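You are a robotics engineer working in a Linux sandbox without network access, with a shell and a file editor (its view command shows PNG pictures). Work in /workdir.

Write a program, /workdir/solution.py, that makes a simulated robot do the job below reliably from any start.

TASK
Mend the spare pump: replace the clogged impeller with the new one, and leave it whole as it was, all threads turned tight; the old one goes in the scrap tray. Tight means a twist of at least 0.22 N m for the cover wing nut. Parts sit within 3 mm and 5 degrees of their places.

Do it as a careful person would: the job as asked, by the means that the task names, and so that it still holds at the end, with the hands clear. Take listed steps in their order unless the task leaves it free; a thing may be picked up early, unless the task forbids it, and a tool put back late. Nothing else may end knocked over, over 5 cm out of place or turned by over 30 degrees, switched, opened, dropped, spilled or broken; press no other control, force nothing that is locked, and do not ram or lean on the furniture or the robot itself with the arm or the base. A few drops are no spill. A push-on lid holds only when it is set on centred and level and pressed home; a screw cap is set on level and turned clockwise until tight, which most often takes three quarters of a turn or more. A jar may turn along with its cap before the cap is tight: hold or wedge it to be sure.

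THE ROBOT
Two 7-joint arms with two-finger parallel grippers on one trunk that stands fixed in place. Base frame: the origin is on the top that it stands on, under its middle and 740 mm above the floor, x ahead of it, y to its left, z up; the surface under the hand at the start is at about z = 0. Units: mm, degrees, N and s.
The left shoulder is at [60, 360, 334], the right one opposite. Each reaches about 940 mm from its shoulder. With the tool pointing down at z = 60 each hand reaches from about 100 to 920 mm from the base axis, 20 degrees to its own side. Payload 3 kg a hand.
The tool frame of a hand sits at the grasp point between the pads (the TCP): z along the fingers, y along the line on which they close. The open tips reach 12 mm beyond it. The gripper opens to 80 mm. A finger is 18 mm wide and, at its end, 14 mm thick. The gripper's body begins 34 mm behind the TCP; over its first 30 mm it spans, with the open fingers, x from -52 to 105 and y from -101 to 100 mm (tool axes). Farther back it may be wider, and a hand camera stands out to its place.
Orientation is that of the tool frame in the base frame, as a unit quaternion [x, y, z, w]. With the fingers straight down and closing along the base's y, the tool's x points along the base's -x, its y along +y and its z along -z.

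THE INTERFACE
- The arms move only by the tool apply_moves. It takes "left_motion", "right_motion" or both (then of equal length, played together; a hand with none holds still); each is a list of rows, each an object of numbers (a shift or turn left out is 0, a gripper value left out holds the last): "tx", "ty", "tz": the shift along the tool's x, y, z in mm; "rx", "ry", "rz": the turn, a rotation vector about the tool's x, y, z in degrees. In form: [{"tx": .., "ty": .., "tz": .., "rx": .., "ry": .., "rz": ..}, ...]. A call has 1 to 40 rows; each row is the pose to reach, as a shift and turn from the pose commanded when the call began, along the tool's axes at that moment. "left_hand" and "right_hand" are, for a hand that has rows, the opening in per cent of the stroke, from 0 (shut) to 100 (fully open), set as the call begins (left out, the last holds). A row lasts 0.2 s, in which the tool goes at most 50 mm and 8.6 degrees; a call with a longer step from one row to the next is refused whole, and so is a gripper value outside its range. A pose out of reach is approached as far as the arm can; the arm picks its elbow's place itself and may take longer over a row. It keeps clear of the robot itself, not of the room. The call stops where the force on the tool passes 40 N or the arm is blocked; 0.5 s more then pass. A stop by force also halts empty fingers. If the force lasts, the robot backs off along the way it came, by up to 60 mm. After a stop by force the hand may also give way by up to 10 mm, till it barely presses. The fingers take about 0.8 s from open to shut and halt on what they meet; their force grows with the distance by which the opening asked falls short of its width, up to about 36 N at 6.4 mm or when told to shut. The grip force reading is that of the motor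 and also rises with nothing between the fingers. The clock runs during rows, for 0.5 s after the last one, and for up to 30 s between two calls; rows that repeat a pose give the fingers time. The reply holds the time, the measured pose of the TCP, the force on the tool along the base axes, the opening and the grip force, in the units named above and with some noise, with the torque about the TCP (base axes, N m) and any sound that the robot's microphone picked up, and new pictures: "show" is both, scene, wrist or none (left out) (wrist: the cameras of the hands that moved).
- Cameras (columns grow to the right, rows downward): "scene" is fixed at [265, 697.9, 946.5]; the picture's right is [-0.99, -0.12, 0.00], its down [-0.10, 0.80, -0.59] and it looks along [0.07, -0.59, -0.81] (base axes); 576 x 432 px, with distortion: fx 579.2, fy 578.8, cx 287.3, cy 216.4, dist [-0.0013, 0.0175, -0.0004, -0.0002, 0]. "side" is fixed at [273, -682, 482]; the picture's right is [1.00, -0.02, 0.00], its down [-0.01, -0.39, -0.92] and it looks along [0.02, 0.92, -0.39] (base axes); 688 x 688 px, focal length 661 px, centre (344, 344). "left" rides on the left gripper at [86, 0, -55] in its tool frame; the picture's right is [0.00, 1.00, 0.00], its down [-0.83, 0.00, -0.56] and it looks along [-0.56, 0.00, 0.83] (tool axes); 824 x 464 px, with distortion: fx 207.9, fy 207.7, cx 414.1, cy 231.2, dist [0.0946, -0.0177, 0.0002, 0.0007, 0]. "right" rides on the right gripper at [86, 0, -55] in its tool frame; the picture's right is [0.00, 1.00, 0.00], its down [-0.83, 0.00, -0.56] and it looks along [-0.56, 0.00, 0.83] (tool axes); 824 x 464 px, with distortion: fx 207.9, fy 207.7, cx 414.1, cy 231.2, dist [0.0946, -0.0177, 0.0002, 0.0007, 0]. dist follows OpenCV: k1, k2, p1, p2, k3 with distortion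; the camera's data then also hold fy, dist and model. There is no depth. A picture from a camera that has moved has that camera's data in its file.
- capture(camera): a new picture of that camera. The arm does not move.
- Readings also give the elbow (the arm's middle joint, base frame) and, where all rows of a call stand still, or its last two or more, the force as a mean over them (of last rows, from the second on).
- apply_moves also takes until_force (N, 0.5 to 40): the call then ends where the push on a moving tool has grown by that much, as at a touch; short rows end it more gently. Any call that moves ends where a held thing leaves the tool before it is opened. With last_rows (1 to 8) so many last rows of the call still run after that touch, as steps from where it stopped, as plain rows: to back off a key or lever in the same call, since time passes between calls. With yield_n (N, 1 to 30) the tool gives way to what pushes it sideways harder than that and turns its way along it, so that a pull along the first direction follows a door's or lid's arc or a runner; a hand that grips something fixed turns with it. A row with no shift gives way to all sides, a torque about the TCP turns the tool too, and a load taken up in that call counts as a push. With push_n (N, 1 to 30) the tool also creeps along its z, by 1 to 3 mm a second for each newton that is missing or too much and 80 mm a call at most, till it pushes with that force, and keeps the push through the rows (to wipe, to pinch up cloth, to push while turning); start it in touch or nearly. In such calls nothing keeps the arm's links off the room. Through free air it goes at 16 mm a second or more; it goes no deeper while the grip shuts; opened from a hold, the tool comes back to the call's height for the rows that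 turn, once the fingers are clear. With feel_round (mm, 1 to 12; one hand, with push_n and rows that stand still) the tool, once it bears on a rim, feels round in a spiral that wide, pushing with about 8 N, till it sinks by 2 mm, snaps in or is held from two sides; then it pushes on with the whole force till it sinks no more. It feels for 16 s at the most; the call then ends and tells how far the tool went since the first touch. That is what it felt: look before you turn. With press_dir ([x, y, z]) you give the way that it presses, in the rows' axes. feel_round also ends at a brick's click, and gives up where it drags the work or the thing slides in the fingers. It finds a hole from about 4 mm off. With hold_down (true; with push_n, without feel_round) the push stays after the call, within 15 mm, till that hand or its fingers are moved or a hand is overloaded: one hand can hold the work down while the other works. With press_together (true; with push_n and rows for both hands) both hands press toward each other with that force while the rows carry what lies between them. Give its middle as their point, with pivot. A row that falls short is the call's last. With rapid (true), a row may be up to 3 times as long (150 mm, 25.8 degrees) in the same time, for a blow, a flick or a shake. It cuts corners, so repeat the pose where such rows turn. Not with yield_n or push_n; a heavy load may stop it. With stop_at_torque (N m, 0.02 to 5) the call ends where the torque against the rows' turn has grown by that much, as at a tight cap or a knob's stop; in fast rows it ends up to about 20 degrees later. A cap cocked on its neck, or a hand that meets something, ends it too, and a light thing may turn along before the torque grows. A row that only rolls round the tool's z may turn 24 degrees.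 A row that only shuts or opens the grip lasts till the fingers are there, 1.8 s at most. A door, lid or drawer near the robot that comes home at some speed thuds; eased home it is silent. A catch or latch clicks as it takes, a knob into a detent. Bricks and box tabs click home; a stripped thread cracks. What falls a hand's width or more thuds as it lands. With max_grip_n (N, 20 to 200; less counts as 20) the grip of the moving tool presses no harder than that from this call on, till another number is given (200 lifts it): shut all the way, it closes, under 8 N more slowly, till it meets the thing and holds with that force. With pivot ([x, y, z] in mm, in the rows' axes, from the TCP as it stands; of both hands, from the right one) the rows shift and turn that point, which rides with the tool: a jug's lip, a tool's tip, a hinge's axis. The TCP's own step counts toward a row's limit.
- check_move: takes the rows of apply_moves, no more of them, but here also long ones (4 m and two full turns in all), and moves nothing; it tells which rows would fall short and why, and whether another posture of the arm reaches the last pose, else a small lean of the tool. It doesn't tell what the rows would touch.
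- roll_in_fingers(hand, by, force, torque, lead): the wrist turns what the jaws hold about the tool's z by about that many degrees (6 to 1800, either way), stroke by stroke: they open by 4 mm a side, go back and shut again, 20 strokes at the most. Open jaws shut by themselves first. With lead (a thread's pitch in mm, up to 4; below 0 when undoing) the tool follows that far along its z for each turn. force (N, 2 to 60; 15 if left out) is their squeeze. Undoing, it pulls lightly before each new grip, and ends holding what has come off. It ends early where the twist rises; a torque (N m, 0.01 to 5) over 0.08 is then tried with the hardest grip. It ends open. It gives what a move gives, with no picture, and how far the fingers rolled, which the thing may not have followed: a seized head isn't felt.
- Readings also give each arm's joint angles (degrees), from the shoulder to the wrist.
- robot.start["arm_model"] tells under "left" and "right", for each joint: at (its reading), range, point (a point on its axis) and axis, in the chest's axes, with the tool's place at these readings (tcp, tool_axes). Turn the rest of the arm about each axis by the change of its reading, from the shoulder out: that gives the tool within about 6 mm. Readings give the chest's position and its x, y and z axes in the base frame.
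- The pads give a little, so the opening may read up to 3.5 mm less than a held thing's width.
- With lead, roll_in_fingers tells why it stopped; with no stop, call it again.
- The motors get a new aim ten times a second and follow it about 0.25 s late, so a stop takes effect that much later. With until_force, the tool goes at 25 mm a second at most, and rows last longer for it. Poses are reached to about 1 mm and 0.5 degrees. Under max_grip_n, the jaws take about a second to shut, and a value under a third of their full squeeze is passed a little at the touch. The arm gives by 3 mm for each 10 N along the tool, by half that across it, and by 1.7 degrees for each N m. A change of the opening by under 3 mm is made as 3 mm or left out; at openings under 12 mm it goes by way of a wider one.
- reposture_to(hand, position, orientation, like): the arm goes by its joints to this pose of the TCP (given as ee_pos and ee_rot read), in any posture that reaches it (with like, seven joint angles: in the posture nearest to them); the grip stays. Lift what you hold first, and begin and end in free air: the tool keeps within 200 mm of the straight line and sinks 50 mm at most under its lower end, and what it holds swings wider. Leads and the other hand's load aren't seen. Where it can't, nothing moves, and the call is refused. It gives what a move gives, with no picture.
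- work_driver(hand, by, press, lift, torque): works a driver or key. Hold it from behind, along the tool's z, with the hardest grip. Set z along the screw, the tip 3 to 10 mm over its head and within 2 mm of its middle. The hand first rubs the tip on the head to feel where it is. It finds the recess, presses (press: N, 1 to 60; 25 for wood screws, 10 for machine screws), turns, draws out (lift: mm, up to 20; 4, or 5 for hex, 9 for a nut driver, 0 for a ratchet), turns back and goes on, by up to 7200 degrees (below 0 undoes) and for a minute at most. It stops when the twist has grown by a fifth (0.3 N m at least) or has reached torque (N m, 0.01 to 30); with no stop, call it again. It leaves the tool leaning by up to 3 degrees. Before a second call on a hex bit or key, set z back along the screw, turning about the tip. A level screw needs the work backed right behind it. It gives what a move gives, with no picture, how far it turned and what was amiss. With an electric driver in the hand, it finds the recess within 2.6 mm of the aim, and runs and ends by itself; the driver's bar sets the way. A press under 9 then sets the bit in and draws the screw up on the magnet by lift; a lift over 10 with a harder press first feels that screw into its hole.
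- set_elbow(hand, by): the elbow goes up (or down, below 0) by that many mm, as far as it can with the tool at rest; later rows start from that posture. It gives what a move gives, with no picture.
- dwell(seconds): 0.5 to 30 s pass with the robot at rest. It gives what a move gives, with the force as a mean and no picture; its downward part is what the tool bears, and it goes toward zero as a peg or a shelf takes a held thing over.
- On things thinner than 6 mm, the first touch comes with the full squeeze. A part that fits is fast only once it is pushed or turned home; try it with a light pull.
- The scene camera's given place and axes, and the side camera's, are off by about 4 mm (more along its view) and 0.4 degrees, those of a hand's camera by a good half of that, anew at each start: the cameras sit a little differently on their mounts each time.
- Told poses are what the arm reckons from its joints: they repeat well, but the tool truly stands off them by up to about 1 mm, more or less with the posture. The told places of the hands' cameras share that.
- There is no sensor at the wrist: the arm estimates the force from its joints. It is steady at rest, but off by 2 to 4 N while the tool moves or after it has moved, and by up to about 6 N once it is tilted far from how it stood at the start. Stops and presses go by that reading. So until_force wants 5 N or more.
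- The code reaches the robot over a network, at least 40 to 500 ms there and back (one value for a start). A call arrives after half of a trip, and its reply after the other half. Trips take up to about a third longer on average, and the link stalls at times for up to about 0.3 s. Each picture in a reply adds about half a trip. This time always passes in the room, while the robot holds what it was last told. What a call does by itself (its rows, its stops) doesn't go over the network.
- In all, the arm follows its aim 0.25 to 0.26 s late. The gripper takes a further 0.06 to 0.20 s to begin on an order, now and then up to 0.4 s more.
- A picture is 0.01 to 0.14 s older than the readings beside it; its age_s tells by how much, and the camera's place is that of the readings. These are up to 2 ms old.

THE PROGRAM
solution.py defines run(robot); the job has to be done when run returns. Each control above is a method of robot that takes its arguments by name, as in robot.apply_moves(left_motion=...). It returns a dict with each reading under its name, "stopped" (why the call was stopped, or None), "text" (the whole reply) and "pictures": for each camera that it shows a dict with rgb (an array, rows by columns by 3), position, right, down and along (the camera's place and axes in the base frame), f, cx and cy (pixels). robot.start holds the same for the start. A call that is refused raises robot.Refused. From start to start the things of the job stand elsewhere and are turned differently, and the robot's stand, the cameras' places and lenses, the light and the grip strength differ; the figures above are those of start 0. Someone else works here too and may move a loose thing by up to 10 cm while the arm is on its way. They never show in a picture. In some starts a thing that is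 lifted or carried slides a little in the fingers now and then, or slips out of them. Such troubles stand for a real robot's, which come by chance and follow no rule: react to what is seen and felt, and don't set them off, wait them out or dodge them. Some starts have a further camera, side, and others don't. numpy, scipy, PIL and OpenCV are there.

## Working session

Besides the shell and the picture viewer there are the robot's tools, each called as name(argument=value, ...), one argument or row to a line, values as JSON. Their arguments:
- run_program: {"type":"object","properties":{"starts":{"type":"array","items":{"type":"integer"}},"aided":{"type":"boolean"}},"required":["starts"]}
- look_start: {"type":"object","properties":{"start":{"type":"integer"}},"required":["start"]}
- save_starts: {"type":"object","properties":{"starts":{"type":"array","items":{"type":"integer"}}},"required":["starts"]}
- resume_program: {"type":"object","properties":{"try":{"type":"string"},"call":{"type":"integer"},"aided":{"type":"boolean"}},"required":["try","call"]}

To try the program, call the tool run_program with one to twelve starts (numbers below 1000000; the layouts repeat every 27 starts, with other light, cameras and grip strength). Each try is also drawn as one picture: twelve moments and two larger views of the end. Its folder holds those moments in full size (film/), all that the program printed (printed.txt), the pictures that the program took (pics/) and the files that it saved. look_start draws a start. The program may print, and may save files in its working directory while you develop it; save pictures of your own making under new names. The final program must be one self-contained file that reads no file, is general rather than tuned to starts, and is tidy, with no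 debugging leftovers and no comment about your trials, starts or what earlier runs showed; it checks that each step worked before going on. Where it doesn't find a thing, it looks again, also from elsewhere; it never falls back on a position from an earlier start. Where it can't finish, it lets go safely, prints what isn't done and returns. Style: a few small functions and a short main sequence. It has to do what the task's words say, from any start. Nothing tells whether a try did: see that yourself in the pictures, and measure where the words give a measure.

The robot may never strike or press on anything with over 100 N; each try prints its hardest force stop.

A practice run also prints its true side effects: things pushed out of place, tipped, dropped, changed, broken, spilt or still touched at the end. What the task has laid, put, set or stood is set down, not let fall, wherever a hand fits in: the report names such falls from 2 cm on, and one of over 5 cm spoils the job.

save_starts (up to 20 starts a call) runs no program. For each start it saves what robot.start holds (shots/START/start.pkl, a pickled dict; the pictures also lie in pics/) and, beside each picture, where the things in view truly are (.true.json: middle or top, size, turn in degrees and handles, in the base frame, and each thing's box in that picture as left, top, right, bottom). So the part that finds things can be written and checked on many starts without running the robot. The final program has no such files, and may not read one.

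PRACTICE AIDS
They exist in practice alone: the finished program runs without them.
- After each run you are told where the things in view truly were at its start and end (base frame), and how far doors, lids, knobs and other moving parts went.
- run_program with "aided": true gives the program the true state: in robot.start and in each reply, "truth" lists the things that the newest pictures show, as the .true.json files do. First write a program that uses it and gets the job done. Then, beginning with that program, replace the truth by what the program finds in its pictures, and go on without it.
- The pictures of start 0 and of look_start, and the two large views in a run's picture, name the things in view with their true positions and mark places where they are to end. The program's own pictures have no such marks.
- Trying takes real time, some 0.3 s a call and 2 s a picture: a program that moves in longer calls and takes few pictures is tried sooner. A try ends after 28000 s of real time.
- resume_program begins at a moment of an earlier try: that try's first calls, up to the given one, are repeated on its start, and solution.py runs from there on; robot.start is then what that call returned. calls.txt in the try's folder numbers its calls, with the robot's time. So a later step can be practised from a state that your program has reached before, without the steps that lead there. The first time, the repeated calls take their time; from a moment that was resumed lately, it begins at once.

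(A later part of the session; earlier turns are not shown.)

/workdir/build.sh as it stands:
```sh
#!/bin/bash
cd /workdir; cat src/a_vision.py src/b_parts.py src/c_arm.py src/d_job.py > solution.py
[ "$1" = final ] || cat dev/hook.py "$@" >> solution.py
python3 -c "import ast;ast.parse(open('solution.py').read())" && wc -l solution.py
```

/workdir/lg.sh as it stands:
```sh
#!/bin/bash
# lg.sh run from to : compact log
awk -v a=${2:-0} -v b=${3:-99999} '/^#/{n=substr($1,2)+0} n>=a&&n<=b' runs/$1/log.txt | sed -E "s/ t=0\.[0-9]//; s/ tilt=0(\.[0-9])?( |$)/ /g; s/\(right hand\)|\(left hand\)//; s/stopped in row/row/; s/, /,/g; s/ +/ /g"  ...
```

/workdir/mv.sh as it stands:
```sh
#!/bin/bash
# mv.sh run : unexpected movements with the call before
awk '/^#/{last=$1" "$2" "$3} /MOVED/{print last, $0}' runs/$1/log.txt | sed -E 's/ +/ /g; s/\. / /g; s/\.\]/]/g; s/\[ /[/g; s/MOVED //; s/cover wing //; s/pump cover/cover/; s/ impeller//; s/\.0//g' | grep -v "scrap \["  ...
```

run_program(
  starts=[120,122,124,126,132,133,134,135,136,137,138,139],
  aided=true,
)

```text
start 120: the program ran to its end; ended at 826 s after 879 calls; force stops 0; side effects: none; picture: runs/031_start120/film.png
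truly, at the start (base frame, mm): new impeller middle [86.0, 186.0, 15.0], turned 5.0 degrees; pump cover middle [245.0, 200.0, 106.0], turned -90.0 degrees; shaft cap middle [245.0, 200.0, 105.0], turned -90.0 degrees; cover wing nut middle [245.0, 268.0, 105.0], turned -90.0 degrees; cover wing nut middle [245.0, 132.0, 105.0], turned -90.0 degrees; scrap top [263.0, 6.0, 4.0], turned -66.0 degrees; pump leaflet middle [576.0, 268.0, 133.0], turned -86.0 degrees; spare pump body middle [258.0, 200.0, 53.0], turned -90.0 degrees
truly, at the end (base frame, mm): new impeller middle [245.0, 200.0, 81.0], turned -29.0 degrees; pump cover middle [245.0, 200.0, 106.0], turned -90.0 degrees; shaft cap middle [245.0, 200.0, 105.0], turned -90.0 degrees; cover wing nut middle [245.0, 268.0, 105.0], turned -41.0 degrees; cover wing nut middle [245.0, 132.0, 105.0], turned -50.0 degrees; clogged impeller middle [263.0, 7.0, 19.0], turned -90.0 degrees; scrap top [263.0, 6.0, 4.0], turned -66.0 degrees; spare pump body middle [258.0, 200.0, 53.0], turned -90.0 degrees; scrap tray middle [263.0, 6.0, 14.0], turned -66.0 degrees; pump leaflet middle [576.0, 268.0, 133.0], turned -86.0 degrees; penlight middle [190.0, -160.0, 11.0], turned 1.0 degrees; grease tub middle [30.0, -120.0, 35.0], turned -86.0 degrees

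start 122: the program ran to its end; ended at 978 s after 944 calls; force stops 0; side effects: none; picture: runs/031_start122/film.png
truly, at the start (base frame, mm): new impeller middle [144.0, -96.0, 15.0], turned 146.0 degrees; pump cover middle [195.0, 150.0, 106.0], turned -90.0 degrees; shaft cap middle [195.0, 150.0, 105.0], turned -90.0 degrees; cover wing nut middle [195.0, 218.0, 105.0], turned -90.0 degrees; cover wing nut middle [195.0, 82.0, 105.0], turned -90.0 degrees; scrap top [278.0, -72.0, 4.0], turned -98.0 degrees; pump leaflet middle [521.0, 201.0, 133.0], turned -99.0 degrees; scrap tray middle [278.0, -72.0, 14.0], turned -98.0 degrees
truly, at the end (base frame, mm): new impeller middle [194.0, 150.0, 81.0], turned 29.0 degrees; pump cover middle [194.0, 150.0, 106.0], turned -90.0 degrees; shaft cap middle [195.0, 150.0, 105.0], turned -103.0 degrees; cover wing nut middle [195.0, 218.0, 105.0], turned -57.0 degrees; cover wing nut middle [195.0, 82.0, 105.0], turned -45.0 degrees; clogged impeller middle [279.0, -71.0, 19.0], turned -75.0 degrees; scrap top [278.0, -72.0, 4.0], turned -98.0 degrees; spare pump body middle [208.0, 150.0, 53.0], turned -90.0 degrees; scrap tray middle [278.0, -72.0, 14.0], turned -98.0 degrees; pump leaflet middle [521.0, 201.0, 133.0], turned -99.0 degrees; penlight middle [140.0, -210.0, 11.0], turned 1.0 degrees; grease tub middle [-20.0, -170.0, 35.0], turned -86.0 degrees

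start 124: the program ran to its end; ended at 962 s after 948 calls; force stops 1, the hardest at 40 N; side effects: none; picture: runs/031_start124/film.png
truly, at the start (base frame, mm): new impeller middle [99.0, -2.0, 15.0], turned -4.0 degrees; pump cover middle [295.0, 200.0, 106.0], turned -90.0 degrees; shaft cap middle [295.0, 200.0, 105.0], turned -90.0 degrees; cover wing nut middle [295.0, 268.0, 105.0], turned -90.0 degrees; cover wing nut middle [295.0, 132.0, 105.0], turned -90.0 degrees; scrap top [410.0, -9.0, 4.0], turned -41.0 degrees; spare pump body middle [308.0, 200.0, 53.0], turned -90.0 degrees; pump leaflet middle [667.0, 192.0, 133.0], turned -85.0 degrees; scrap tray middle [410.0, -9.0, 14.0], turned -41.0 degrees
truly, at the end (base frame, mm): new impeller middle [295.0, 201.0, 81.0], turned 149.0 degrees; pump cover middle [296.0, 200.0, 106.0], turned -90.0 degrees; shaft cap middle [295.0, 200.0, 105.0], turned -90.0 degrees; cover wing nut middle [295.0, 268.0, 105.0], turned 124.0 degrees; cover wing nut middle [295.0, 132.0, 105.0], turned -43.0 degrees; clogged impeller middle [411.0, -8.0, 19.0], turned -90.0 degrees; scrap top [410.0, -9.0, 4.0], turned -41.0 degrees; spare pump body middle [308.0, 200.0, 53.0], turned -90.0 degrees; scrap tray middle [410.0, -9.0, 14.0], turned -41.0 degrees; penlight middle [240.0, -160.0, 11.0], turned 1.0 degrees; grease tub middle [80.0, -120.0, 35.0], turned -86.0 degrees; pump leaflet middle [667.0, 192.0, 133.0], turned -85.0 degrees
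Trouble: the fingers don't get round the new impeller

start 126: the program ran to its end; ended at 1026 s after 933 calls; force stops 0; side effects: none; picture: runs/031_start126/film.png
truly, at the start (base frame, mm): new impeller middle [85.0, 133.0, 15.0], turned 31.0 degrees; pump cover middle [245.0, 150.0, 106.0], turned -90.0 degrees; shaft cap middle [245.0, 150.0, 105.0], turned -90.0 degrees; cover wing nut middle [245.0, 218.0, 105.0], turned -90.0 degrees; cover wing nut middle [245.0, 82.0, 105.0], turned -90.0 degrees; scrap top [347.0, -90.0, 4.0], turned -84.0 degrees; pump leaflet middle [544.0, 104.0, 133.0], turned -92.0 degrees; scrap tray middle [347.0, -90.0, 14.0], turned -84.0 degrees
truly, at the end (base frame, mm): new impeller middle [245.0, 150.0, 81.0], turned -91.0 degrees; pump cover middle [244.0, 150.0, 106.0], turned -90.0 degrees; shaft cap middle [245.0, 150.0, 105.0], turned -71.0 degrees; cover wing nut middle [245.0, 218.0, 105.0], turned -47.0 degrees; cover wing nut middle [244.0, 82.0, 105.0], turned -46.0 degrees; clogged impeller middle [348.0, -89.0, 19.0], turned -135.0 degrees; scrap top [347.0, -90.0, 4.0], turned -84.0 degrees; spare pump body middle [258.0, 150.0, 53.0], turned -90.0 degrees; scrap tray middle [347.0, -90.0, 14.0], turned -84.0 degrees; pump leaflet middle [544.0, 104.0, 133.0], turned -92.0 degrees; penlight middle [190.0, -210.0, 11.0], turned 1.0 degrees; grease tub middle [30.0, -170.0, 35.0], turned -86.0 degrees
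Trouble: a part slipped out of the fingers

start 132: the program ran to its end; ended at 905 s after 960 calls; force stops 0; side effects: none; picture: runs/031_start132/film.png
truly, at the start (base frame, mm): new impeller middle [112.0, 3.0, 15.0], turned -72.0 degrees; pump cover middle [245.0, 150.0, 106.0], turned -90.0 degrees; cover wing nut middle [245.0, 218.0, 105.0], turned -90.0 degrees; cover wing nut middle [245.0, 82.0, 105.0], turned -90.0 degrees; scrap top [441.0, -77.0, 4.0], turned -120.0 degrees; pump leaflet middle [505.0, 270.0, 133.0], turned -100.0 degrees; scrap tray middle [441.0, -77.0, 14.0], turned -120.0 degrees
truly, at the end (base frame, mm): new impeller middle [245.0, 149.0, 81.0], turned -90.0 degrees; pump cover middle [245.0, 150.0, 106.0], turned -90.0 degrees; shaft cap middle [245.0, 150.0, 105.0], turned -102.0 degrees; cover wing nut middle [245.0, 218.0, 105.0], turned -41.0 degrees; cover wing nut middle [245.0, 82.0, 105.0], turned -52.0 degrees; clogged impeller middle [442.0, -77.0, 19.0], turned -89.0 degrees; scrap top [441.0, -77.0, 4.0], turned -120.0 degrees; spare pump body middle [258.0, 150.0, 53.0], turned -90.0 degrees; pump leaflet middle [505.0, 270.0, 133.0], turned -100.0 degrees; scrap tray middle [441.0, -77.0, 14.0], turned -120.0 degrees; penlight middle [190.0, -210.0, 11.0], turned 1.0 degrees; grease tub middle [30.0, -170.0, 35.0], turned -86.0 degrees
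Trouble: a part slipped out of the fingers

start 133: the program ran to its end; ended at 1117 s after 942 calls; force stops 0; side effects: none; picture: runs/031_start133/film.png
truly, at the start (base frame, mm): new impeller middle [239.0, -28.0, 15.0], turned -1.0 degrees; pump cover middle [295.0, -200.0, 106.0], turned -90.0 degrees; shaft cap middle [295.0, -200.0, 105.0], turned -90.0 degrees; cover wing nut middle [295.0, -132.0, 105.0], turned -90.0 degrees; cover wing nut middle [295.0, -268.0, 105.0], turned -90.0 degrees; scrap top [484.0, -371.0, 4.0], turned -88.0 degrees; pump leaflet middle [670.0, -173.0, 133.0], turned -88.0 degrees; spare pump body middle [309.0, -200.0, 53.0], turned -90.0 degrees; penlight middle [240.0, -560.0, 11.0], turned 1.0 degrees
truly, at the end (base frame, mm): new impeller middle [295.0, -200.0, 81.0], turned -30.0 degrees; pump cover middle [294.0, -199.0, 106.0], turned -89.0 degrees; shaft cap middle [295.0, -199.0, 105.0], turned -114.0 degrees; cover wing nut middle [295.0, -131.0, 105.0], turned 127.0 degrees; cover wing nut middle [295.0, -267.0, 105.0], turned 135.0 degrees; clogged impeller middle [470.0, -352.0, 19.0], turned 0.0 degrees; scrap top [484.0, -371.0, 4.0], turned -88.0 degrees; spare pump body middle [308.0, -199.0, 53.0], turned -90.0 degrees; scrap tray middle [484.0, -371.0, 14.0], turned -88.0 degrees; penlight middle [240.0, -560.0, 11.0], turned 1.0 degrees; grease tub middle [80.0, -520.0, 35.0], turned -86.0 degrees; pump leaflet middle [670.0, -173.0, 133.0], turned -88.0 degrees
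Trouble: the new impeller is not where it was

start 134: the program ran to its end; ended at 915 s after 887 calls; force stops 0; side effects: none; picture: runs/031_start134/film.png
truly, at the start (base frame, mm): new impeller middle [154.0, 6.0, 15.0], turned 111.0 degrees; pump cover middle [295.0, 150.0, 106.0], turned -90.0 degrees; shaft cap middle [295.0, 150.0, 105.0], turned -90.0 degrees; cover wing nut middle [295.0, 218.0, 105.0], turned -90.0 degrees; cover wing nut middle [295.0, 82.0, 105.0], turned -90.0 degrees; scrap top [328.0, -53.0, 4.0], turned -109.0 degrees; pump leaflet middle [619.0, 269.0, 133.0], turned -93.0 degrees; scrap tray middle [328.0, -53.0, 14.0], turned -109.0 degrees; spare pump body middle [308.0, 150.0, 53.0], turned -90.0 degrees
truly, at the end (base frame, mm): new impeller middle [295.0, 149.0, 81.0], turned 29.0 degrees; pump cover middle [295.0, 150.0, 106.0], turned -90.0 degrees; shaft cap middle [295.0, 150.0, 105.0], turned -89.0 degrees; cover wing nut middle [295.0, 218.0, 105.0], turned 136.0 degrees; cover wing nut middle [295.0, 82.0, 105.0], turned -44.0 degrees; clogged impeller middle [327.0, -52.0, 19.0], turned -90.0 degrees; scrap top [328.0, -53.0, 4.0], turned -109.0 degrees; spare pump body middle [308.0, 150.0, 53.0], turned -90.0 degrees; scrap tray middle [328.0, -53.0, 14.0], turned -109.0 degrees; penlight middle [240.0, -210.0, 11.0], turned 1.0 degrees; grease tub middle [80.0, -170.0, 35.0], turned -86.0 degrees; pump leaflet middle [619.0, 269.0, 133.0], turned -93.0 degrees

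start 135: the program ran to its end; ended at 875 s after 893 calls; force stops 0; side effects: none; picture: runs/031_start135/film.png
truly, at the start (base frame, mm): new impeller middle [138.0, -53.0, 15.0], turned -27.0 degrees; pump cover middle [245.0, 150.0, 106.0], turned -90.0 degrees; shaft cap middle [245.0, 150.0, 105.0], turned -90.0 degrees; cover wing nut middle [245.0, 218.0, 105.0], turned -90.0 degrees; cover wing nut middle [245.0, 82.0, 105.0], turned -90.0 degrees; scrap top [307.0, -58.0, 4.0], turned -76.0 degrees; pump leaflet middle [567.0, 267.0, 133.0], turned -73.0 degrees; scrap tray middle [307.0, -58.0, 14.0], turned -76.0 degrees; spare pump body middle [258.0, 150.0, 53.0], turned -90.0 degrees
truly, at the end (base frame, mm): new impeller middle [245.0, 150.0, 81.0], turned -139.0 degrees; pump cover middle [245.0, 151.0, 106.0], turned -90.0 degrees; shaft cap middle [245.0, 150.0, 105.0], turned -90.0 degrees; cover wing nut middle [245.0, 218.0, 105.0], turned 137.0 degrees; cover wing nut middle [245.0, 82.0, 105.0], turned -45.0 degrees; clogged impeller middle [307.0, -58.0, 19.0], turned -110.0 degrees; scrap top [307.0, -58.0, 4.0], turned -76.0 degrees; spare pump body middle [258.0, 150.0, 53.0], turned -90.0 degrees; scrap tray middle [307.0, -58.0, 14.0], turned -76.0 degrees; penlight middle [190.0, -210.0, 11.0], turned 1.0 degrees; grease tub middle [30.0, -170.0, 35.0], turned -86.0 degrees; pump leaflet middle [567.0, 267.0, 133.0], turned -73.0 degrees

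start 136: the program ran to its end; ended at 1311 s after 1101 calls; force stops 0; side effects: none; picture: runs/031_start136/film.png
truly, at the start (base frame, mm): new impeller middle [124.0, 36.0, 15.0], turned 54.0 degrees; pump cover middle [295.0, 200.0, 106.0], turned -90.0 degrees; shaft cap middle [295.0, 200.0, 105.0], turned -90.0 degrees; cover wing nut middle [295.0, 268.0, 105.0], turned -90.0 degrees; cover wing nut middle [295.0, 132.0, 105.0], turned -90.0 degrees; scrap top [438.0, -15.0, 4.0], turned -92.0 degrees; pump leaflet middle [622.0, 198.0, 133.0], turned -91.0 degrees; scrap tray middle [438.0, -15.0, 14.0], turned -92.0 degrees
truly, at the end (base frame, mm): new impeller middle [296.0, 200.0, 81.0], turned -90.0 degrees; pump cover middle [295.0, 200.0, 106.0], turned 89.0 degrees; shaft cap middle [295.0, 199.0, 105.0], turned -104.0 degrees; cover wing nut middle [296.0, 267.0, 105.0], turned 127.0 degrees; cover wing nut middle [294.0, 131.0, 105.0], turned 122.0 degrees; clogged impeller middle [439.0, -15.0, 19.0], turned -135.0 degrees; scrap top [438.0, -15.0, 4.0], turned -92.0 degrees; spare pump body middle [309.0, 199.0, 53.0], turned -91.0 degrees; scrap tray middle [438.0, -15.0, 14.0], turned -92.0 degrees; pump leaflet middle [622.0, 198.0, 133.0], turned -91.0 degrees; penlight middle [240.0, -160.0, 11.0], turned 1.0 degrees; grease tub middle [80.0, -120.0, 35.0], turned -86.0 degrees
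Trouble: a part slipped out of the fingers
Trouble: a part slipped out of the fingers
Trouble: the wing nut is not where it was

start 137: the program ran to its end; ended at 1090 s after 948 calls; force stops 0; side effects: none; picture: runs/031_start137/film.png
truly, at the start (base frame, mm): new impeller middle [139.0, -84.0, 15.0], turned -174.0 degrees; pump cover middle [195.0, 150.0, 106.0], turned -90.0 degrees; cover wing nut middle [195.0, 218.0, 105.0], turned -90.0 degrees; cover wing nut middle [195.0, 82.0, 105.0], turned -90.0 degrees; scrap top [260.0, -103.0, 4.0], turned -92.0 degrees; pump leaflet middle [522.0, 96.0, 133.0], turned -98.0 degrees
truly, at the end (base frame, mm): new impeller middle [195.0, 151.0, 81.0], turned -150.0 degrees; pump cover middle [195.0, 151.0, 106.0], turned -90.0 degrees; shaft cap middle [195.0, 150.0, 105.0], turned -90.0 degrees; cover wing nut middle [195.0, 218.0, 105.0], turned 122.0 degrees; cover wing nut middle [195.0, 82.0, 105.0], turned -51.0 degrees; clogged impeller middle [260.0, -101.0, 19.0], turned -121.0 degrees; scrap top [260.0, -103.0, 4.0], turned -92.0 degrees; spare pump body middle [208.0, 150.0, 53.0], turned -90.0 degrees; scrap tray middle [260.0, -103.0, 14.0], turned -92.0 degrees; pump leaflet middle [522.0, 96.0, 133.0], turned -98.0 degrees; penlight middle [140.0, -210.0, 11.0], turned 1.0 degrees; grease tub middle [-20.0, -170.0, 35.0], turned -86.0 degrees
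Trouble: the new impeller is not where it was

start 138: the program ran to its end; ended at 957 s after 905 calls; force stops 0; side effects: none; picture: runs/031_start138/film.png
truly, at the start (base frame, mm): new impeller middle [223.0, -60.0, 15.0], turned -81.0 degrees; pump cover middle [295.0, 150.0, 106.0], turned -90.0 degrees; cover wing nut middle [295.0, 218.0, 105.0], turned -90.0 degrees; cover wing nut middle [295.0, 82.0, 105.0], turned -90.0 degrees; scrap top [427.0, -68.0, 4.0], turned -85.0 degrees; pump leaflet middle [648.0, 115.0, 133.0], turned -84.0 degrees; scrap tray middle [427.0, -68.0, 14.0], turned -85.0 degrees; spare pump body middle [308.0, 150.0, 53.0], turned -90.0 degrees
truly, at the end (base frame, mm): new impeller middle [295.0, 150.0, 81.0], turned -90.0 degrees; pump cover middle [295.0, 150.0, 106.0], turned -90.0 degrees; shaft cap middle [295.0, 150.0, 105.0], turned -106.0 degrees; cover wing nut middle [295.0, 218.0, 105.0], turned 116.0 degrees; cover wing nut middle [295.0, 82.0, 105.0], turned -25.0 degrees; clogged impeller middle [429.0, -68.0, 19.0], turned -134.0 degrees; scrap top [427.0, -68.0, 4.0], turned -85.0 degrees; spare pump body middle [308.0, 150.0, 53.0], turned -90.0 degrees; scrap tray middle [427.0, -68.0, 14.0], turned -85.0 degrees; pump leaflet middle [648.0, 115.0, 133.0], turned -84.0 degrees; penlight middle [240.0, -210.0, 11.0], turned 1.0 degrees; grease tub middle [80.0, -170.0, 35.0], turned -86.0 degrees

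start 139: the program ran to its end; ended at 977 s after 897 calls; force stops 0; side effects: none; picture: runs/031_start139/film.png
truly, at the start (base frame, mm): new impeller middle [218.0, 48.0, 15.0], turned -136.0 degrees; pump cover middle [245.0, 200.0, 106.0], turned -90.0 degrees; shaft cap middle [245.0, 200.0, 105.0], turned -90.0 degrees; cover wing nut middle [245.0, 268.0, 105.0], turned -90.0 degrees; cover wing nut middle [245.0, 132.0, 105.0], turned -90.0 degrees; scrap top [345.0, -30.0, 4.0], turned -90.0 degrees; pump leaflet middle [577.0, 207.0, 133.0], turned -75.0 degrees; scrap tray middle [345.0, -30.0, 14.0], turned -90.0 degrees
truly, at the end (base frame, mm): new impeller middle [244.0, 200.0, 81.0], turned -151.0 degrees; pump cover middle [245.0, 201.0, 106.0], turned -90.0 degrees; shaft cap middle [245.0, 200.0, 105.0], turned -90.0 degrees; cover wing nut middle [245.0, 268.0, 105.0], turned -50.0 degrees; cover wing nut middle [245.0, 132.0, 105.0], turned -38.0 degrees; clogged impeller middle [345.0, -29.0, 19.0], turned -60.0 degrees; scrap top [345.0, -30.0, 4.0], turned -90.0 degrees; spare pump body middle [259.0, 200.0, 53.0], turned -90.0 degrees; scrap tray middle [345.0, -30.0, 14.0], turned -90.0 degrees; pump leaflet middle [577.0, 207.0, 133.0], turned -75.0 degrees; penlight middle [190.0, -160.0, 11.0], turned 1.0 degrees; grease tub middle [30.0, -120.0, 35.0], turned -86.0 degrees
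```

```bash
cd /workdir && cp -r src dev/src_031 && ./build.sh && for s in 124 135 136; do echo == $s; ./mv.sh 031_start$s | head -24; grep -E "SAY|END" runs/031_start$s/log.txt; done
```

```text
1236 solution.py
== 124
#45 70.4 fetch>unscrew>roll nut [295 268 105] y-90 t0 -> [295 268 105] y-38 t0 z[94, 116] | hand [-0.9 -0.4 -2.8] y-180 -> [-1 0.2 -2.9] y157
#108 204.7 fetch>unscrew>roll nut [295 132 105] y-90 t0 -> [295 132 105] y-37 t0 z[94, 116] | hand [-0.6 -0.1 -2.7] y180 -> [-0.5 0.2 -3 ] y157
#144 298.8 lay_aside>set_down>go nut [419 -181 55] y-89 t0 -> [420 -181 11] y-66 t0 z[0, 23] | hand [-0.9 -0.1 -2 ] y-179 -> [-1.3 -0.2 -10.8] y-156
#249 484.1 set_down>travel>go new [98 -1 162] y-5 t0 -> [373 -235 162] y129 t8 z[140, 183] | hand [8.5 -0.3 -16.1] y-7 -> [8.6 0.2 -16.8] y-5
#250 485.3 set_down>travel>go new [373 -235 162] y129 t8 -> [400 -260 162] y140 t1 z[146, 178] | hand [8.6 0.2 -16.8] y-5 -> [9.2 -0.2 -16.1] y-10
      SAY Trouble: the fingers don't get round the new impeller
END cpu 43
== 135
#41 59.8 fetch>unscrew>roll nut [245 218 105] y-90 t0 -> [245 218 105] y-38 t0 z[94, 116] | hand [-0.1 -0.3 -2.1] y-179 -> [-0.7 -0.4 -2.3] y157
#97 186.7 fetch>unscrew>roll nut [245 82 105] y-90 t0 -> [245 82 105] y-38 t0 z[94, 116] | hand [0.6 -0.4 -2.9] y-180 -> [0 -0.5 -3.2] y158
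#231 425 scrap>set_down>go clogged [308 -57 64] y-105 t0 -> [308 -57 24] y-110 t0 z[9, 40] | hand [0.2 -0.2 -14.1] y180 -> [0.9 -0.5 -17.2] y175
#253 460.3 watch_pump>travel>go new [138 -54 166] y-26 t0 -> [245 151 166] y-146 t0 z[151, 181] | hand [-1.3 -0.3 -13.7] y143 -> [0.4 0.4 -14.6] y147
#257 470.4 mount>put_on>push new [245 150 123] y-150 t0 -> [245 151 81] y-139 t0 z[66, 96] | hand [-0.1 -0.3 -14.1] y147 -> [0.3 0.4 -14.8] y158
#334 596.5 watch_pump>travel>go nut [500 -100 11] y91 t0 -> [501 -101 298] y80 t0 z[287, 309] | hand [0.7 -0.4 -2.5] y0 -> [0.2 -0.6 -2.7] y-11
END cpu 36
== 136
#44 85.5 fetch>unscrew>roll nut [295 268 105] y-90 t0 -> [295 268 105] y-38 t0 z[94, 116] | hand [-0.1 -0.7 -2.5] y-180 -> [-0.7 -0.4 -2.6] y157
#100 230.9 fetch>unscrew>roll nut [295 132 105] y-90 t0 -> [295 132 105] y-38 t0 z[94, 116] | hand [0.6 -0.6 -2.9] y-180 -> [-0.3 -0.3 -2.9] y157
#188 431.5 set_down>travel>go cover [419 -200 164] y-90 t0 -> [434 -200 26] y-91 t0 z[0, 51] | hand [-0.1 0.1 -17.1] y-180 -> [-0.5 -14.1 -100.9] y179
#286 648.5 watch_pump>travel>go new [124 36 15] y54 t0 -> [114 32 15] y49 t0 z[0, 30] | hand [0.5 -0.3 -14 ] y-7 -> [-8 6.2 -141.8] y-12
#356 798.6 press_on>put_on>go shaft cap [295 200 139] y-90 t0 -> [295 200 116] y-104 t0 z[108, 124] | hand [0.5 -0.6 -4.8] y-180 -> [1.4 -0.6 -5.6] y166
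#436 998 close_on>travel>go nut [221 21 11] y-60 t0 -> [274 75 11] y-58 t0 z[0, 23] | hand [-1.1 -1.6 -169.7] y179 -> [19.1 -73.8 -29.4] y-179
      SAY Trouble: a part slipped out of the fingers
      SAY Trouble: a part slipped out of the fingers
      SAY Trouble: the wing nut is not where it was
END cpu 41
```

```bash
cd /workdir && W=190 ./lg.sh 031_start124 | grep -B16 -A14 "SAY Trouble" | head -60
```

```text
#219 430.9 set_down>let_go>grip p=[411.1,-7.2,33.8] y=90.2 F=[0.0,-0.5,0.8] Mz=0.17 gap=47.8 
#220 431.9 set_down>let_go>go p=[410.4,-7.0,68.6] y=89.7 F=[1.0,-0.8,-0.6] Mz=-0.01 gap=47.8 
#221 432.9 set_down>look>look p=[410.7,-6.7,68.6] y=89.7 F=[0.9,-0.8,-0.5] Mz=0.03 gap=47.8 
 FIT clogged impeller q=0.88 n=0 at [410.9 -7.6 4. ] yaw=-7.9 err=[-0.1 0.4 0. ] eyaw=0 
#223 434.9 inspect>travel>go p=[410.2,-8.2,192.1] y=90.2 F=[-0.4,-0.5,-1.2] Mz=-0.05 gap=47.8 
#224 435.9 inspect>look>look p=[410.1,-8.0,191.6] y=90.2 F=[-0.5,-0.4,-1.2] Mz=-0.05 gap=47.8 
#226 438.2 inspect>travel>go p=[199.1,-0.2,186.7] y=90.0 F=[-1.3,-0.5,-0.6] Mz=0.01 gap=47.8 
#227 439.2 inspect>look>look p=[199.7,0.1,186.8] y=90.0 F=[-0.9,-0.4,-0.5] Mz=0.02 gap=47.8 
 FIT new impeller q=0.88 n=0 at [98.9 -0.7 0. ] yaw=18.1 err=[-0.1 1.3 0. ] eyaw=0 
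 POSE new impeller clear=-18 yaw=168 at [98.9 -0.7 29.5]
#229 442.6 close_on>travel>go p=[99.2,-0.1,180.2] y=168.0 F=[0.4,-1.0,0.7] Mz=0.02 gap=47.8 
#230 448.3 close_on>travel>go p=[98.7,-1.1,57.4] y=167.9 F=[0.6,0.2,-0.4] Mz=0.15 gap=47.8 
#231 449.3 close_on>look>look p=[98.7,-1.2,57.4] y=167.9 F=[0.6,0.2,-0.6] Mz=0.14 gap=47.8 
 FIT new impeller q=0.93 n=0 at [98.7 -1. 0. ] yaw=17.9 err=[-0.3 1. 0. ] eyaw=0 
#232 450.6 pick_up>close_on>go p=[98.8,-1.4,54.4] y=167.9 F=[-0.9,0.3,-1.0] Mz=0.03 gap=47.8 
#233 452.4 pick_up>close_on>push p=[98.4,-1.3,36.2] y=167.9 F=[-0.7,-1.1,3.1] Mz=-0.07 gap=47.8 ['stops so far: 1,the hardest at 40 N','row 5 : the force on the tool passed its limit at 40 N
 SAY Trouble: the fingers don't get round the new impeller
#234 454.0 regroup>go p=[98.5,-2.1,179.8] y=167.9 F=[-0.2,-0.1,-1.9] Mz=-0.07 gap=47.8 ['stops so far: 1,the hardest at 40 N']
#236 457.0 inspect>travel>go p=[200.3,-1.1,186.1] y=89.7 F=[-0.3,0.6,-0.2] Mz=0.02 gap=47.8 ['stops so far: 1,the hardest at 40 N']
#237 457.9 inspect>look>look p=[200.1,-1.2,186.1] y=89.9 F=[0.0,0.6,-0.3] Mz=0.05 gap=47.8 ['stops so far: 1,the hardest at 40 N']
 FIT new impeller q=0.89 n=0 at [99. -0.5 0. ] yaw=17.6 err=[-0. 1.5 0. ] eyaw=-0 
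 POSE new impeller clear=-11 yaw=3 tilt=42 at [103. -0.3 33.3]
#239 461.9 close_on>travel>go p=[103.1,-0.0,180.4] y=2.1 t=41.8 F=[-0.3,-0.2,-0.1] Mz=0.09 gap=47.8 ['stops so far: 1,the hardest at 40 N']
#240 467.5 close_on>travel>go p=[102.6,0.0,61.0] y=2.9 t=42.1 F=[-1.1,-1.4,-1.2] Mz=0.13 gap=47.8 ['stops so far: 1,the hardest at 40 N']
#241 468.5 close_on>look>look p=[102.5,-0.1,61.1] y=2.8 t=42.0 F=[-1.2,-1.7,-1.4] Mz=0.11 gap=47.8 ['stops so far: 1,the hardest at 40 N']
 FIT new impeller q=0.83 n=0 at [98.3 -0.7 0. ] yaw=18.0 err=[-0.7 1.3 0. ] eyaw=0 
#242 469.8 pick_up>close_on>go p=[102.8,-0.8,58.5] y=2.8 t=42.0 F=[-1.5,-1.0,-0.4] Mz=0.11 gap=47.8 ['stops so far: 1,the hardest at 40 N']
#243 471.8 pick_up>close_on>push p=[102.4,-1.1,33.4] y=2.9 t=42.1 F=[-0.7,-0.3,-0.3] Mz=0.2 gap=47.8 ['stops so far: 1,the hardest at 40 N']
#244 472.8 close_on>look>look p=[102.6,-1.1,33.5] y=2.8 t=42.0 F=[-0.6,-0.2,-0.4] Mz=0.2 gap=47.8 ['stops so far: 1,the hardest at 40 N']
 FIT new impeller q=0.83 n=0 at [98.3 -0.9 0. ] yaw=17.5 err=[-0.7 1.1 0. ] eyaw=-0 
#245 474.1 pick_up>close_on>go p=[102.5,-0.3,33.5] y=2.8 t=42.0 F=[-1.4,-0.6,-1.1] Mz=0.03 gap=47.8 ['stops so far: 1,the hardest at 40 N']
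```

```bash
cd /workdir && W=170 ./lg.sh 031_start136 186 200 | head -40; W=170 ./lg.sh 031_start136 | grep -E "POSE|FIT cover" | head -40; cat t19.py
```

```text
#186 424.9 set_down>travel>go p=[294.0,198.8,179.3] y=90.0 F=[0.3,-2.0,-2.5] Mz=0.12 gap=37.8 
#187 428.3 set_down>travel>go p=[419.0,-200.0,181.1] y=89.7 F=[0.5,-1.6,-1.9] Mz=0.15 gap=37.8 
#188 431.5 set_down>travel>go p=[419.8,-199.7,126.9] y=90.2 F=[1.9,-1.2,1.5] Mz=0.15 gap=21.1 ['row 2 : the held thing left the tool']
 MOVED pump cover [ 419. -200. 164.] y-90 t0 -> [ 434. -200. 26.] y-91 t0 z[0.0,51.0] | hand [ -0.1 0.1 -17.1] y-180 -> [ -0.5 -14.1 -100.9] y179
 SAY Trouble: a part slipped out of the fingers
#189 432.8 regroup>grip p=[419.9,-199.7,126.9] y=90.2 F=[1.1,-1.5,1.3] Mz=0.18 gap=0.0 
#190 434.4 regroup>go p=[419.1,-199.2,180.1] y=90.2 F=[1.4,-1.6,0.5] Mz=0.02 gap=0.0 
#192 436.1 inspect>travel>go p=[420.3,-200.4,193.9] y=90.1 F=[1.5,-2.7,-0.2] Mz=0.05 gap=0.0 
#193 437.5 inspect>look>look p=[420.3,-200.3,194.2] y=90.1 F=[1.3,-3.1,0.1] Mz=0.09 gap=0.0 
 FIT cover q=0.94 n=20 at [ 432.9 -199.6 0. ] yaw=-0.9 err=[-1.1 0.4 0. ] eyaw=0 
#195 440.5 inspect>travel>go p=[434.1,-199.8,194.0] y=90.1 F=[0.8,-2.4,-0.9] Mz=0.01 gap=0.0 
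#196 441.9 inspect>look>look p=[433.7,-199.6,193.5] y=90.1 F=[0.7,-1.9,-0.2] Mz=-0.01 gap=0.0 
 FIT cover q=0.91 n=0 at [ 432.8 -199.5 0. ] yaw=-0.9 err=[-1.2 0.5 0. ] eyaw=0 
 POSE cover clear=47 yaw=-91 at [ 432.8 -199.5 42.5]
#198 448.4 close_on>travel>go p=[432.2,-199.7,181.8] y=-114.4 F=[0.4,-1.5,0.9] Mz=0.13 gap=63.6 
#199 450.1 close_on>travel>go p=[432.9,-199.2,179.7] y=-90.8 F=[-0.3,-1.5,1.7] Mz=0.17 gap=63.6 
#200 455.7 close_on>travel>go p=[433.3,-200.1,70.9] y=-90.8 F=[-0.1,-2.5,1.9] Mz=0.16 gap=63.6 
 POSE wing nut clear=23 yaw=90 at [260. -19.9 13.5]
 POSE wing nut clear=18 yaw=120 at [219.7 20.3 13.6]
 FIT cover q=0.89 n=40 at [293.7 199.7 80. ] yaw=0.0 err=[-1.3 -0.3 -0. ] eyaw=0 
 FIT cover q=0.88 n=0 at [293.9 199.7 79.8] yaw=0.0 err=[-1.1 -0.3 -0.2] eyaw=0 
 FIT cover q=0.91 n=0 at [293.6 199.5 79.7] yaw=0.1 err=[-1.4 -0.5 -0.3] eyaw=0 
 POSE cover clear=26 yaw=90 at [ 420. -199.9 42.9]
 FIT cover q=0.94 n=20 at [ 432.9 -199.6 0. ] yaw=-0.9 err=[-1.1 0.4 0. ] eyaw=0 
 FIT cover q=0.91 n=0 at [ 432.8 -199.5 0. ] yaw=-0.9 err=[-1.2 0.5 0. ] eyaw=0 
 POSE cover clear=47 yaw=-91 at [ 432.8 -199.5 42.5]
 FIT cover q=0.89 n=0 at [ 432.8 -199.8 0. ] yaw=-0.8 err=[-1.2 0.2 0. ] eyaw=0 
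 FIT cover q=0.97 n=0 at [ 432.8 -199.8 0. ] yaw=-0.8 err=[-1.2 0.2 0. ] eyaw=0 
 POSE cover clear=27 yaw=90 at [ 480.1 -240.3 42.2]
 FIT cover q=0.92 n=0 at [ 478.6 -240. 44.7] yaw=-179.8 err=[-1.4 0. 0.7] eyaw=0 
 FIT cover q=0.88 n=0 at [ 479.9 -239.6 0. ] yaw=-180.0 err=[-1.1 0.4 0. ] eyaw=0 
 POSE shaft cap clear=17 yaw=30 at [320.4 -0.3 13.3]
 POSE clogged impeller clear=15 yaw=45 at [438.1 -15.3 33.7]
 POSE new impeller clear=1 yaw=61 at [123.6 35.9 29.5]
 POSE new impeller clear=12 yaw=-139 tilt=12 at [114.2 31.9 31. ]
 POSE new impeller clear=25 yaw=90 tilt=12 at [ 380.1 -161.3 31.1]
 POSE new impeller clear=32 yaw=90 at [ 379.6 -160.7 29.5]
 POSE shaft cap clear=17 yaw=30 at [321. -0.8 13.2]
 FIT cover q=0.91 n=0 at [ 479.8 -239.7 0. ] yaw=-180.0 err=[-1.2 0.3 0. ] eyaw=0 
 POSE cover clear=28 yaw=90 at [ 479.8 -239.7 42.5]
 FIT cover q=0.87 n=0 at [ 479.8 -239.7 0. ] yaw=-180.0 err=[-1.2 0.3 0. ] eyaw=0 
 FIT cover q=0.92 n=0 at [ 479.8 -239.6 0. ] yaw=-179.9 err=[-1.2 0.4 0. ] eyaw=0 
 FIT cover q=0.90 n=0 at [293.4 198.6 126.7] yaw=-179.9 err=[-0.6 -0.4 -0.3] eyaw=0 
 FIT cover q=0.94 n=40 at [294. 200.1 80.1] yaw=-179.9 err=[-1. 0.1 0.1] eyaw=0 
 POSE wing nut clear=19 yaw=90 at [258.6 -20.1 13.5]
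 POSE wing nut clear=20 yaw=121 at [219.9 20.9 13.5]
 POSE wing nut clear=6 yaw=-58 tilt=22 at [274. 73.6 16.1]
 POSE wing nut clear=30 yaw=90 tilt=22 at [200. 22.4 15.8]
 POSE wing nut clear=45 yaw=90 at [199.8 20.9 13.5]
from t15 import *
ims=[]
for r in sys.argv[1:]:
    V=views(r); ns=[i for i,(n,v) in enumerate(V.items()) if 'inspect' in v['who'] and v['ee_pos'][0]<230]
    log=open(f'runs/{r}/log.txt').read()
    R,T=roomof(r,999)
    p=np.r_[T['new impeller']['centre'][:2],0]
    f=R.distances([],type('S',(),dict(host='bench',pos=p,radius=36)))
    h=(f(R.cells)<0).sum(2)[:70,50:190]; k=4
    im=cv2.applyColorMap((h*10).astype(np.uint8),cv2.COLORMAP_JET); im[h==0]=255
    im=cv2.resize(im[::-1,::-1],None,fx=k,fy=k,interpolation=cv2.INTER_NEAREST)
    px=lambda c:(int((189.5-(c[1]+660)/6)*k),int((69.5-(c[0]+60)/6)*k))
    cv2.circle(im,px(p),24,(0,200,0)); cv2.circle(im,px(T['grease tub']['centre']),32,(255,0,255))
    for x in (0,100,200): cv2.line(im,px((x,500)),px((x,-400)),(128,128,128))
    for y in (-200,-100,0,100,200): cv2.line(im,px((400,y)),px((-60,y)),(128,128,128))
    ims.append(im)
    v=[v for v in V.values() if 'inspect' in v['who'] and abs(v['ee_pos'][1]-p[1])<15 and v['ee_pos'][0]<230][-1]
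    ims.append(cv2.resize(cv2.imread(v['file']),(560,315)))
sheet(ims,2,'v/a.png')
```

```bash
cd /workdir && grep -h "POSE new" runs/031_*/log.txt | cut -c7-100; python3 t19.py 031_start124 031_start120
```

```text
POSE new impeller clear=6 yaw=132 tilt=0 at [ 86.5 186.7  29.5]
POSE new impeller clear=13 yaw=-161 tilt=0 at [143.7 -95.6  29.5]
POSE new impeller clear=-18 yaw=168 tilt=0 at [98.9 -0.7 29.5]
POSE new impeller clear=-11 yaw=3 tilt=42 at [103.   -0.3  33.3]
POSE new impeller clear=19 yaw=150 tilt=42 at [ 396.1 -258.3   33.4]
POSE new impeller clear=27 yaw=70 tilt=0 at [ 400.7 -259.5   29.5]
POSE new impeller clear=14 yaw=-127 tilt=0 at [ 84.6 133.4  29.5]
POSE new impeller clear=8 yaw=-170 tilt=22 at [114.6   2.7  32.1]
POSE new impeller clear=23 yaw=120 tilt=22 at [ 501.9 -241.6   31.8]
POSE new impeller clear=31 yaw=89 tilt=0 at [ 501.8 -241.1   29.5]
POSE new impeller clear=34 yaw=25 tilt=0 at [ 506.6 -246.5   29.5]
POSE new impeller clear=40 yaw=-69 tilt=0 at [237.6 -27.8  29.5]
POSE new impeller clear=40 yaw=-71 tilt=0 at [237.7  51.8  29.5]
POSE new impeller clear=27 yaw=162 tilt=0 at [153.1   5.9  29.5]
POSE new impeller clear=22 yaw=-169 tilt=0 at [137.  -52.9  29.5]
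POSE new impeller clear=1 yaw=61 tilt=0 at [123.6  35.9  29.5]
POSE new impeller clear=12 yaw=-139 tilt=12 at [114.2  31.9  31. ]
POSE new impeller clear=25 yaw=90 tilt=12 at [ 380.1 -161.3   31.1]
POSE new impeller clear=32 yaw=90 tilt=0 at [ 379.6 -160.7   29.5]
POSE new impeller clear=2 yaw=148 tilt=0 at [138.5 -84.1  29.5]
POSE new impeller clear=8 yaw=43 tilt=0 at [159.1   8.8  29.5]
POSE new impeller clear=40 yaw=91 tilt=0 at [222.9 -60.5  29.5]
POSE new impeller clear=14 yaw=95 tilt=0 at [218.   48.4  29.5]
```

View /workdir/v/a.png

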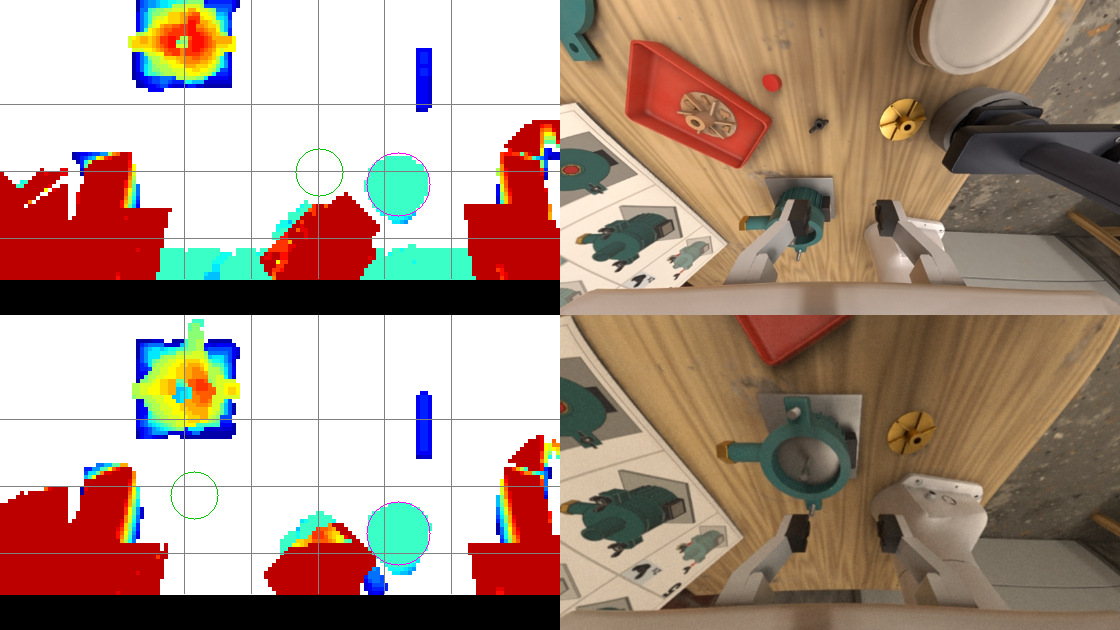

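```bash
cd /workdir && cat dr.py; for d in runs/0{1[4-9],2[0-5],29,31}_start*; do [ -f $d/log.txt ] && grep -A1 "left the tool" $d/log.txt | grep MOVED | sed -E "s/ +/ /g; s/\| hand.*//; s/^/${d#runs/}/"; done | cut -c1-150; ls -d runs/0{1[4-9],2[0-5],29,31}_start* | wc -l
```

```text
import sys,glob,re
for d in sorted(glob.glob(f'runs/{sys.argv[1]}_*')):
    print('==',d[5:]); n=0; cur=None; last=None
    for l in open(d+'/log.txt'):
        if l[0]=='#': n=l.split()[0]
        elif 'DROP' in l:
            m=re.search(r'DROP (.*) in .*hand (\[.*?\]) rel pump (\[.*?\])',l); cur=[n,m[1],m[2],m[3],'']
        elif 'MOVED' in l:
            m=re.search(r'MOVED (.*?) \[.*?-> (\[.*?\] y\S+ t\S+)',l); last=(m[1],m[2])
            if cur and cur[1].split()[-1] in m[1].split()[-1:] : cur[4]=m[2]
        elif 'slipped out' in l:
            r=lambda s:str([round(float(x)) for x in s.strip('[]').split()]).replace(' ','')
            print(' ',*( [cur[0],cur[1],r(cur[2]),'rel',r(cur[3])[:-1].rsplit(',',1)[0]+']','=>',re.sub(r'\. *|\[ +',' ',cur[4])] if cur else [n,'NATURAL',last])); cur=None
022_start25 MOVED cover wing nut [320. 61. 178.] y89 t0 -> [317. 29. 11.] y149 t0 z[0.0, 23.0] 
023_start20 MOVED cover wing nut [ 401. -178. 176.] y-80 t0 -> [ 407. -182. 11.] y-45 t0 z[0.0, 23.0] 
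024_start18 MOVED pump cover [232. 316. 164.] y-24 t4 -> [245. 311. 26.] y-3 t1 z[-1.0, 53.0] 
024_start24 MOVED pump cover [236. 301. 75.] y-21 t3 -> [233. 287. 26.] y-21 t0 z[0.0, 51.0] 
025_start103 MOVED new impeller [ 345. -348. 15.] y-113 t0 -> [ 338. -349. 15.] y-115 t0 z[0.0, 30.0] 
029_start121 MOVED cover wing nut [ 462. -238. 176.] y-89 t0 -> [ 462. -238. 11.] y-55 t0 z[0.0, 23.0] 
031_start126 MOVED clogged impeller [244. 149. 123.] y-90 t0 -> [245. 150. 81.] y-91 t0 z[66.0, 96.0] 
031_start132 MOVED new impeller [ 502. -241. 15.] y-142 t0 -> [ 506. -246. 15.] y-146 t0 z[0.0, 30.0] 
031_start136 MOVED pump cover [ 419. -200. 164.] y-90 t0 -> [ 434. -200. 26.] y-91 t0 z[0.0, 51.0] 
031_start136 MOVED new impeller [124. 36. 15.] y54 t0 -> [114. 32. 15.] y49 t0 z[0.0, 30.0] 
97
```

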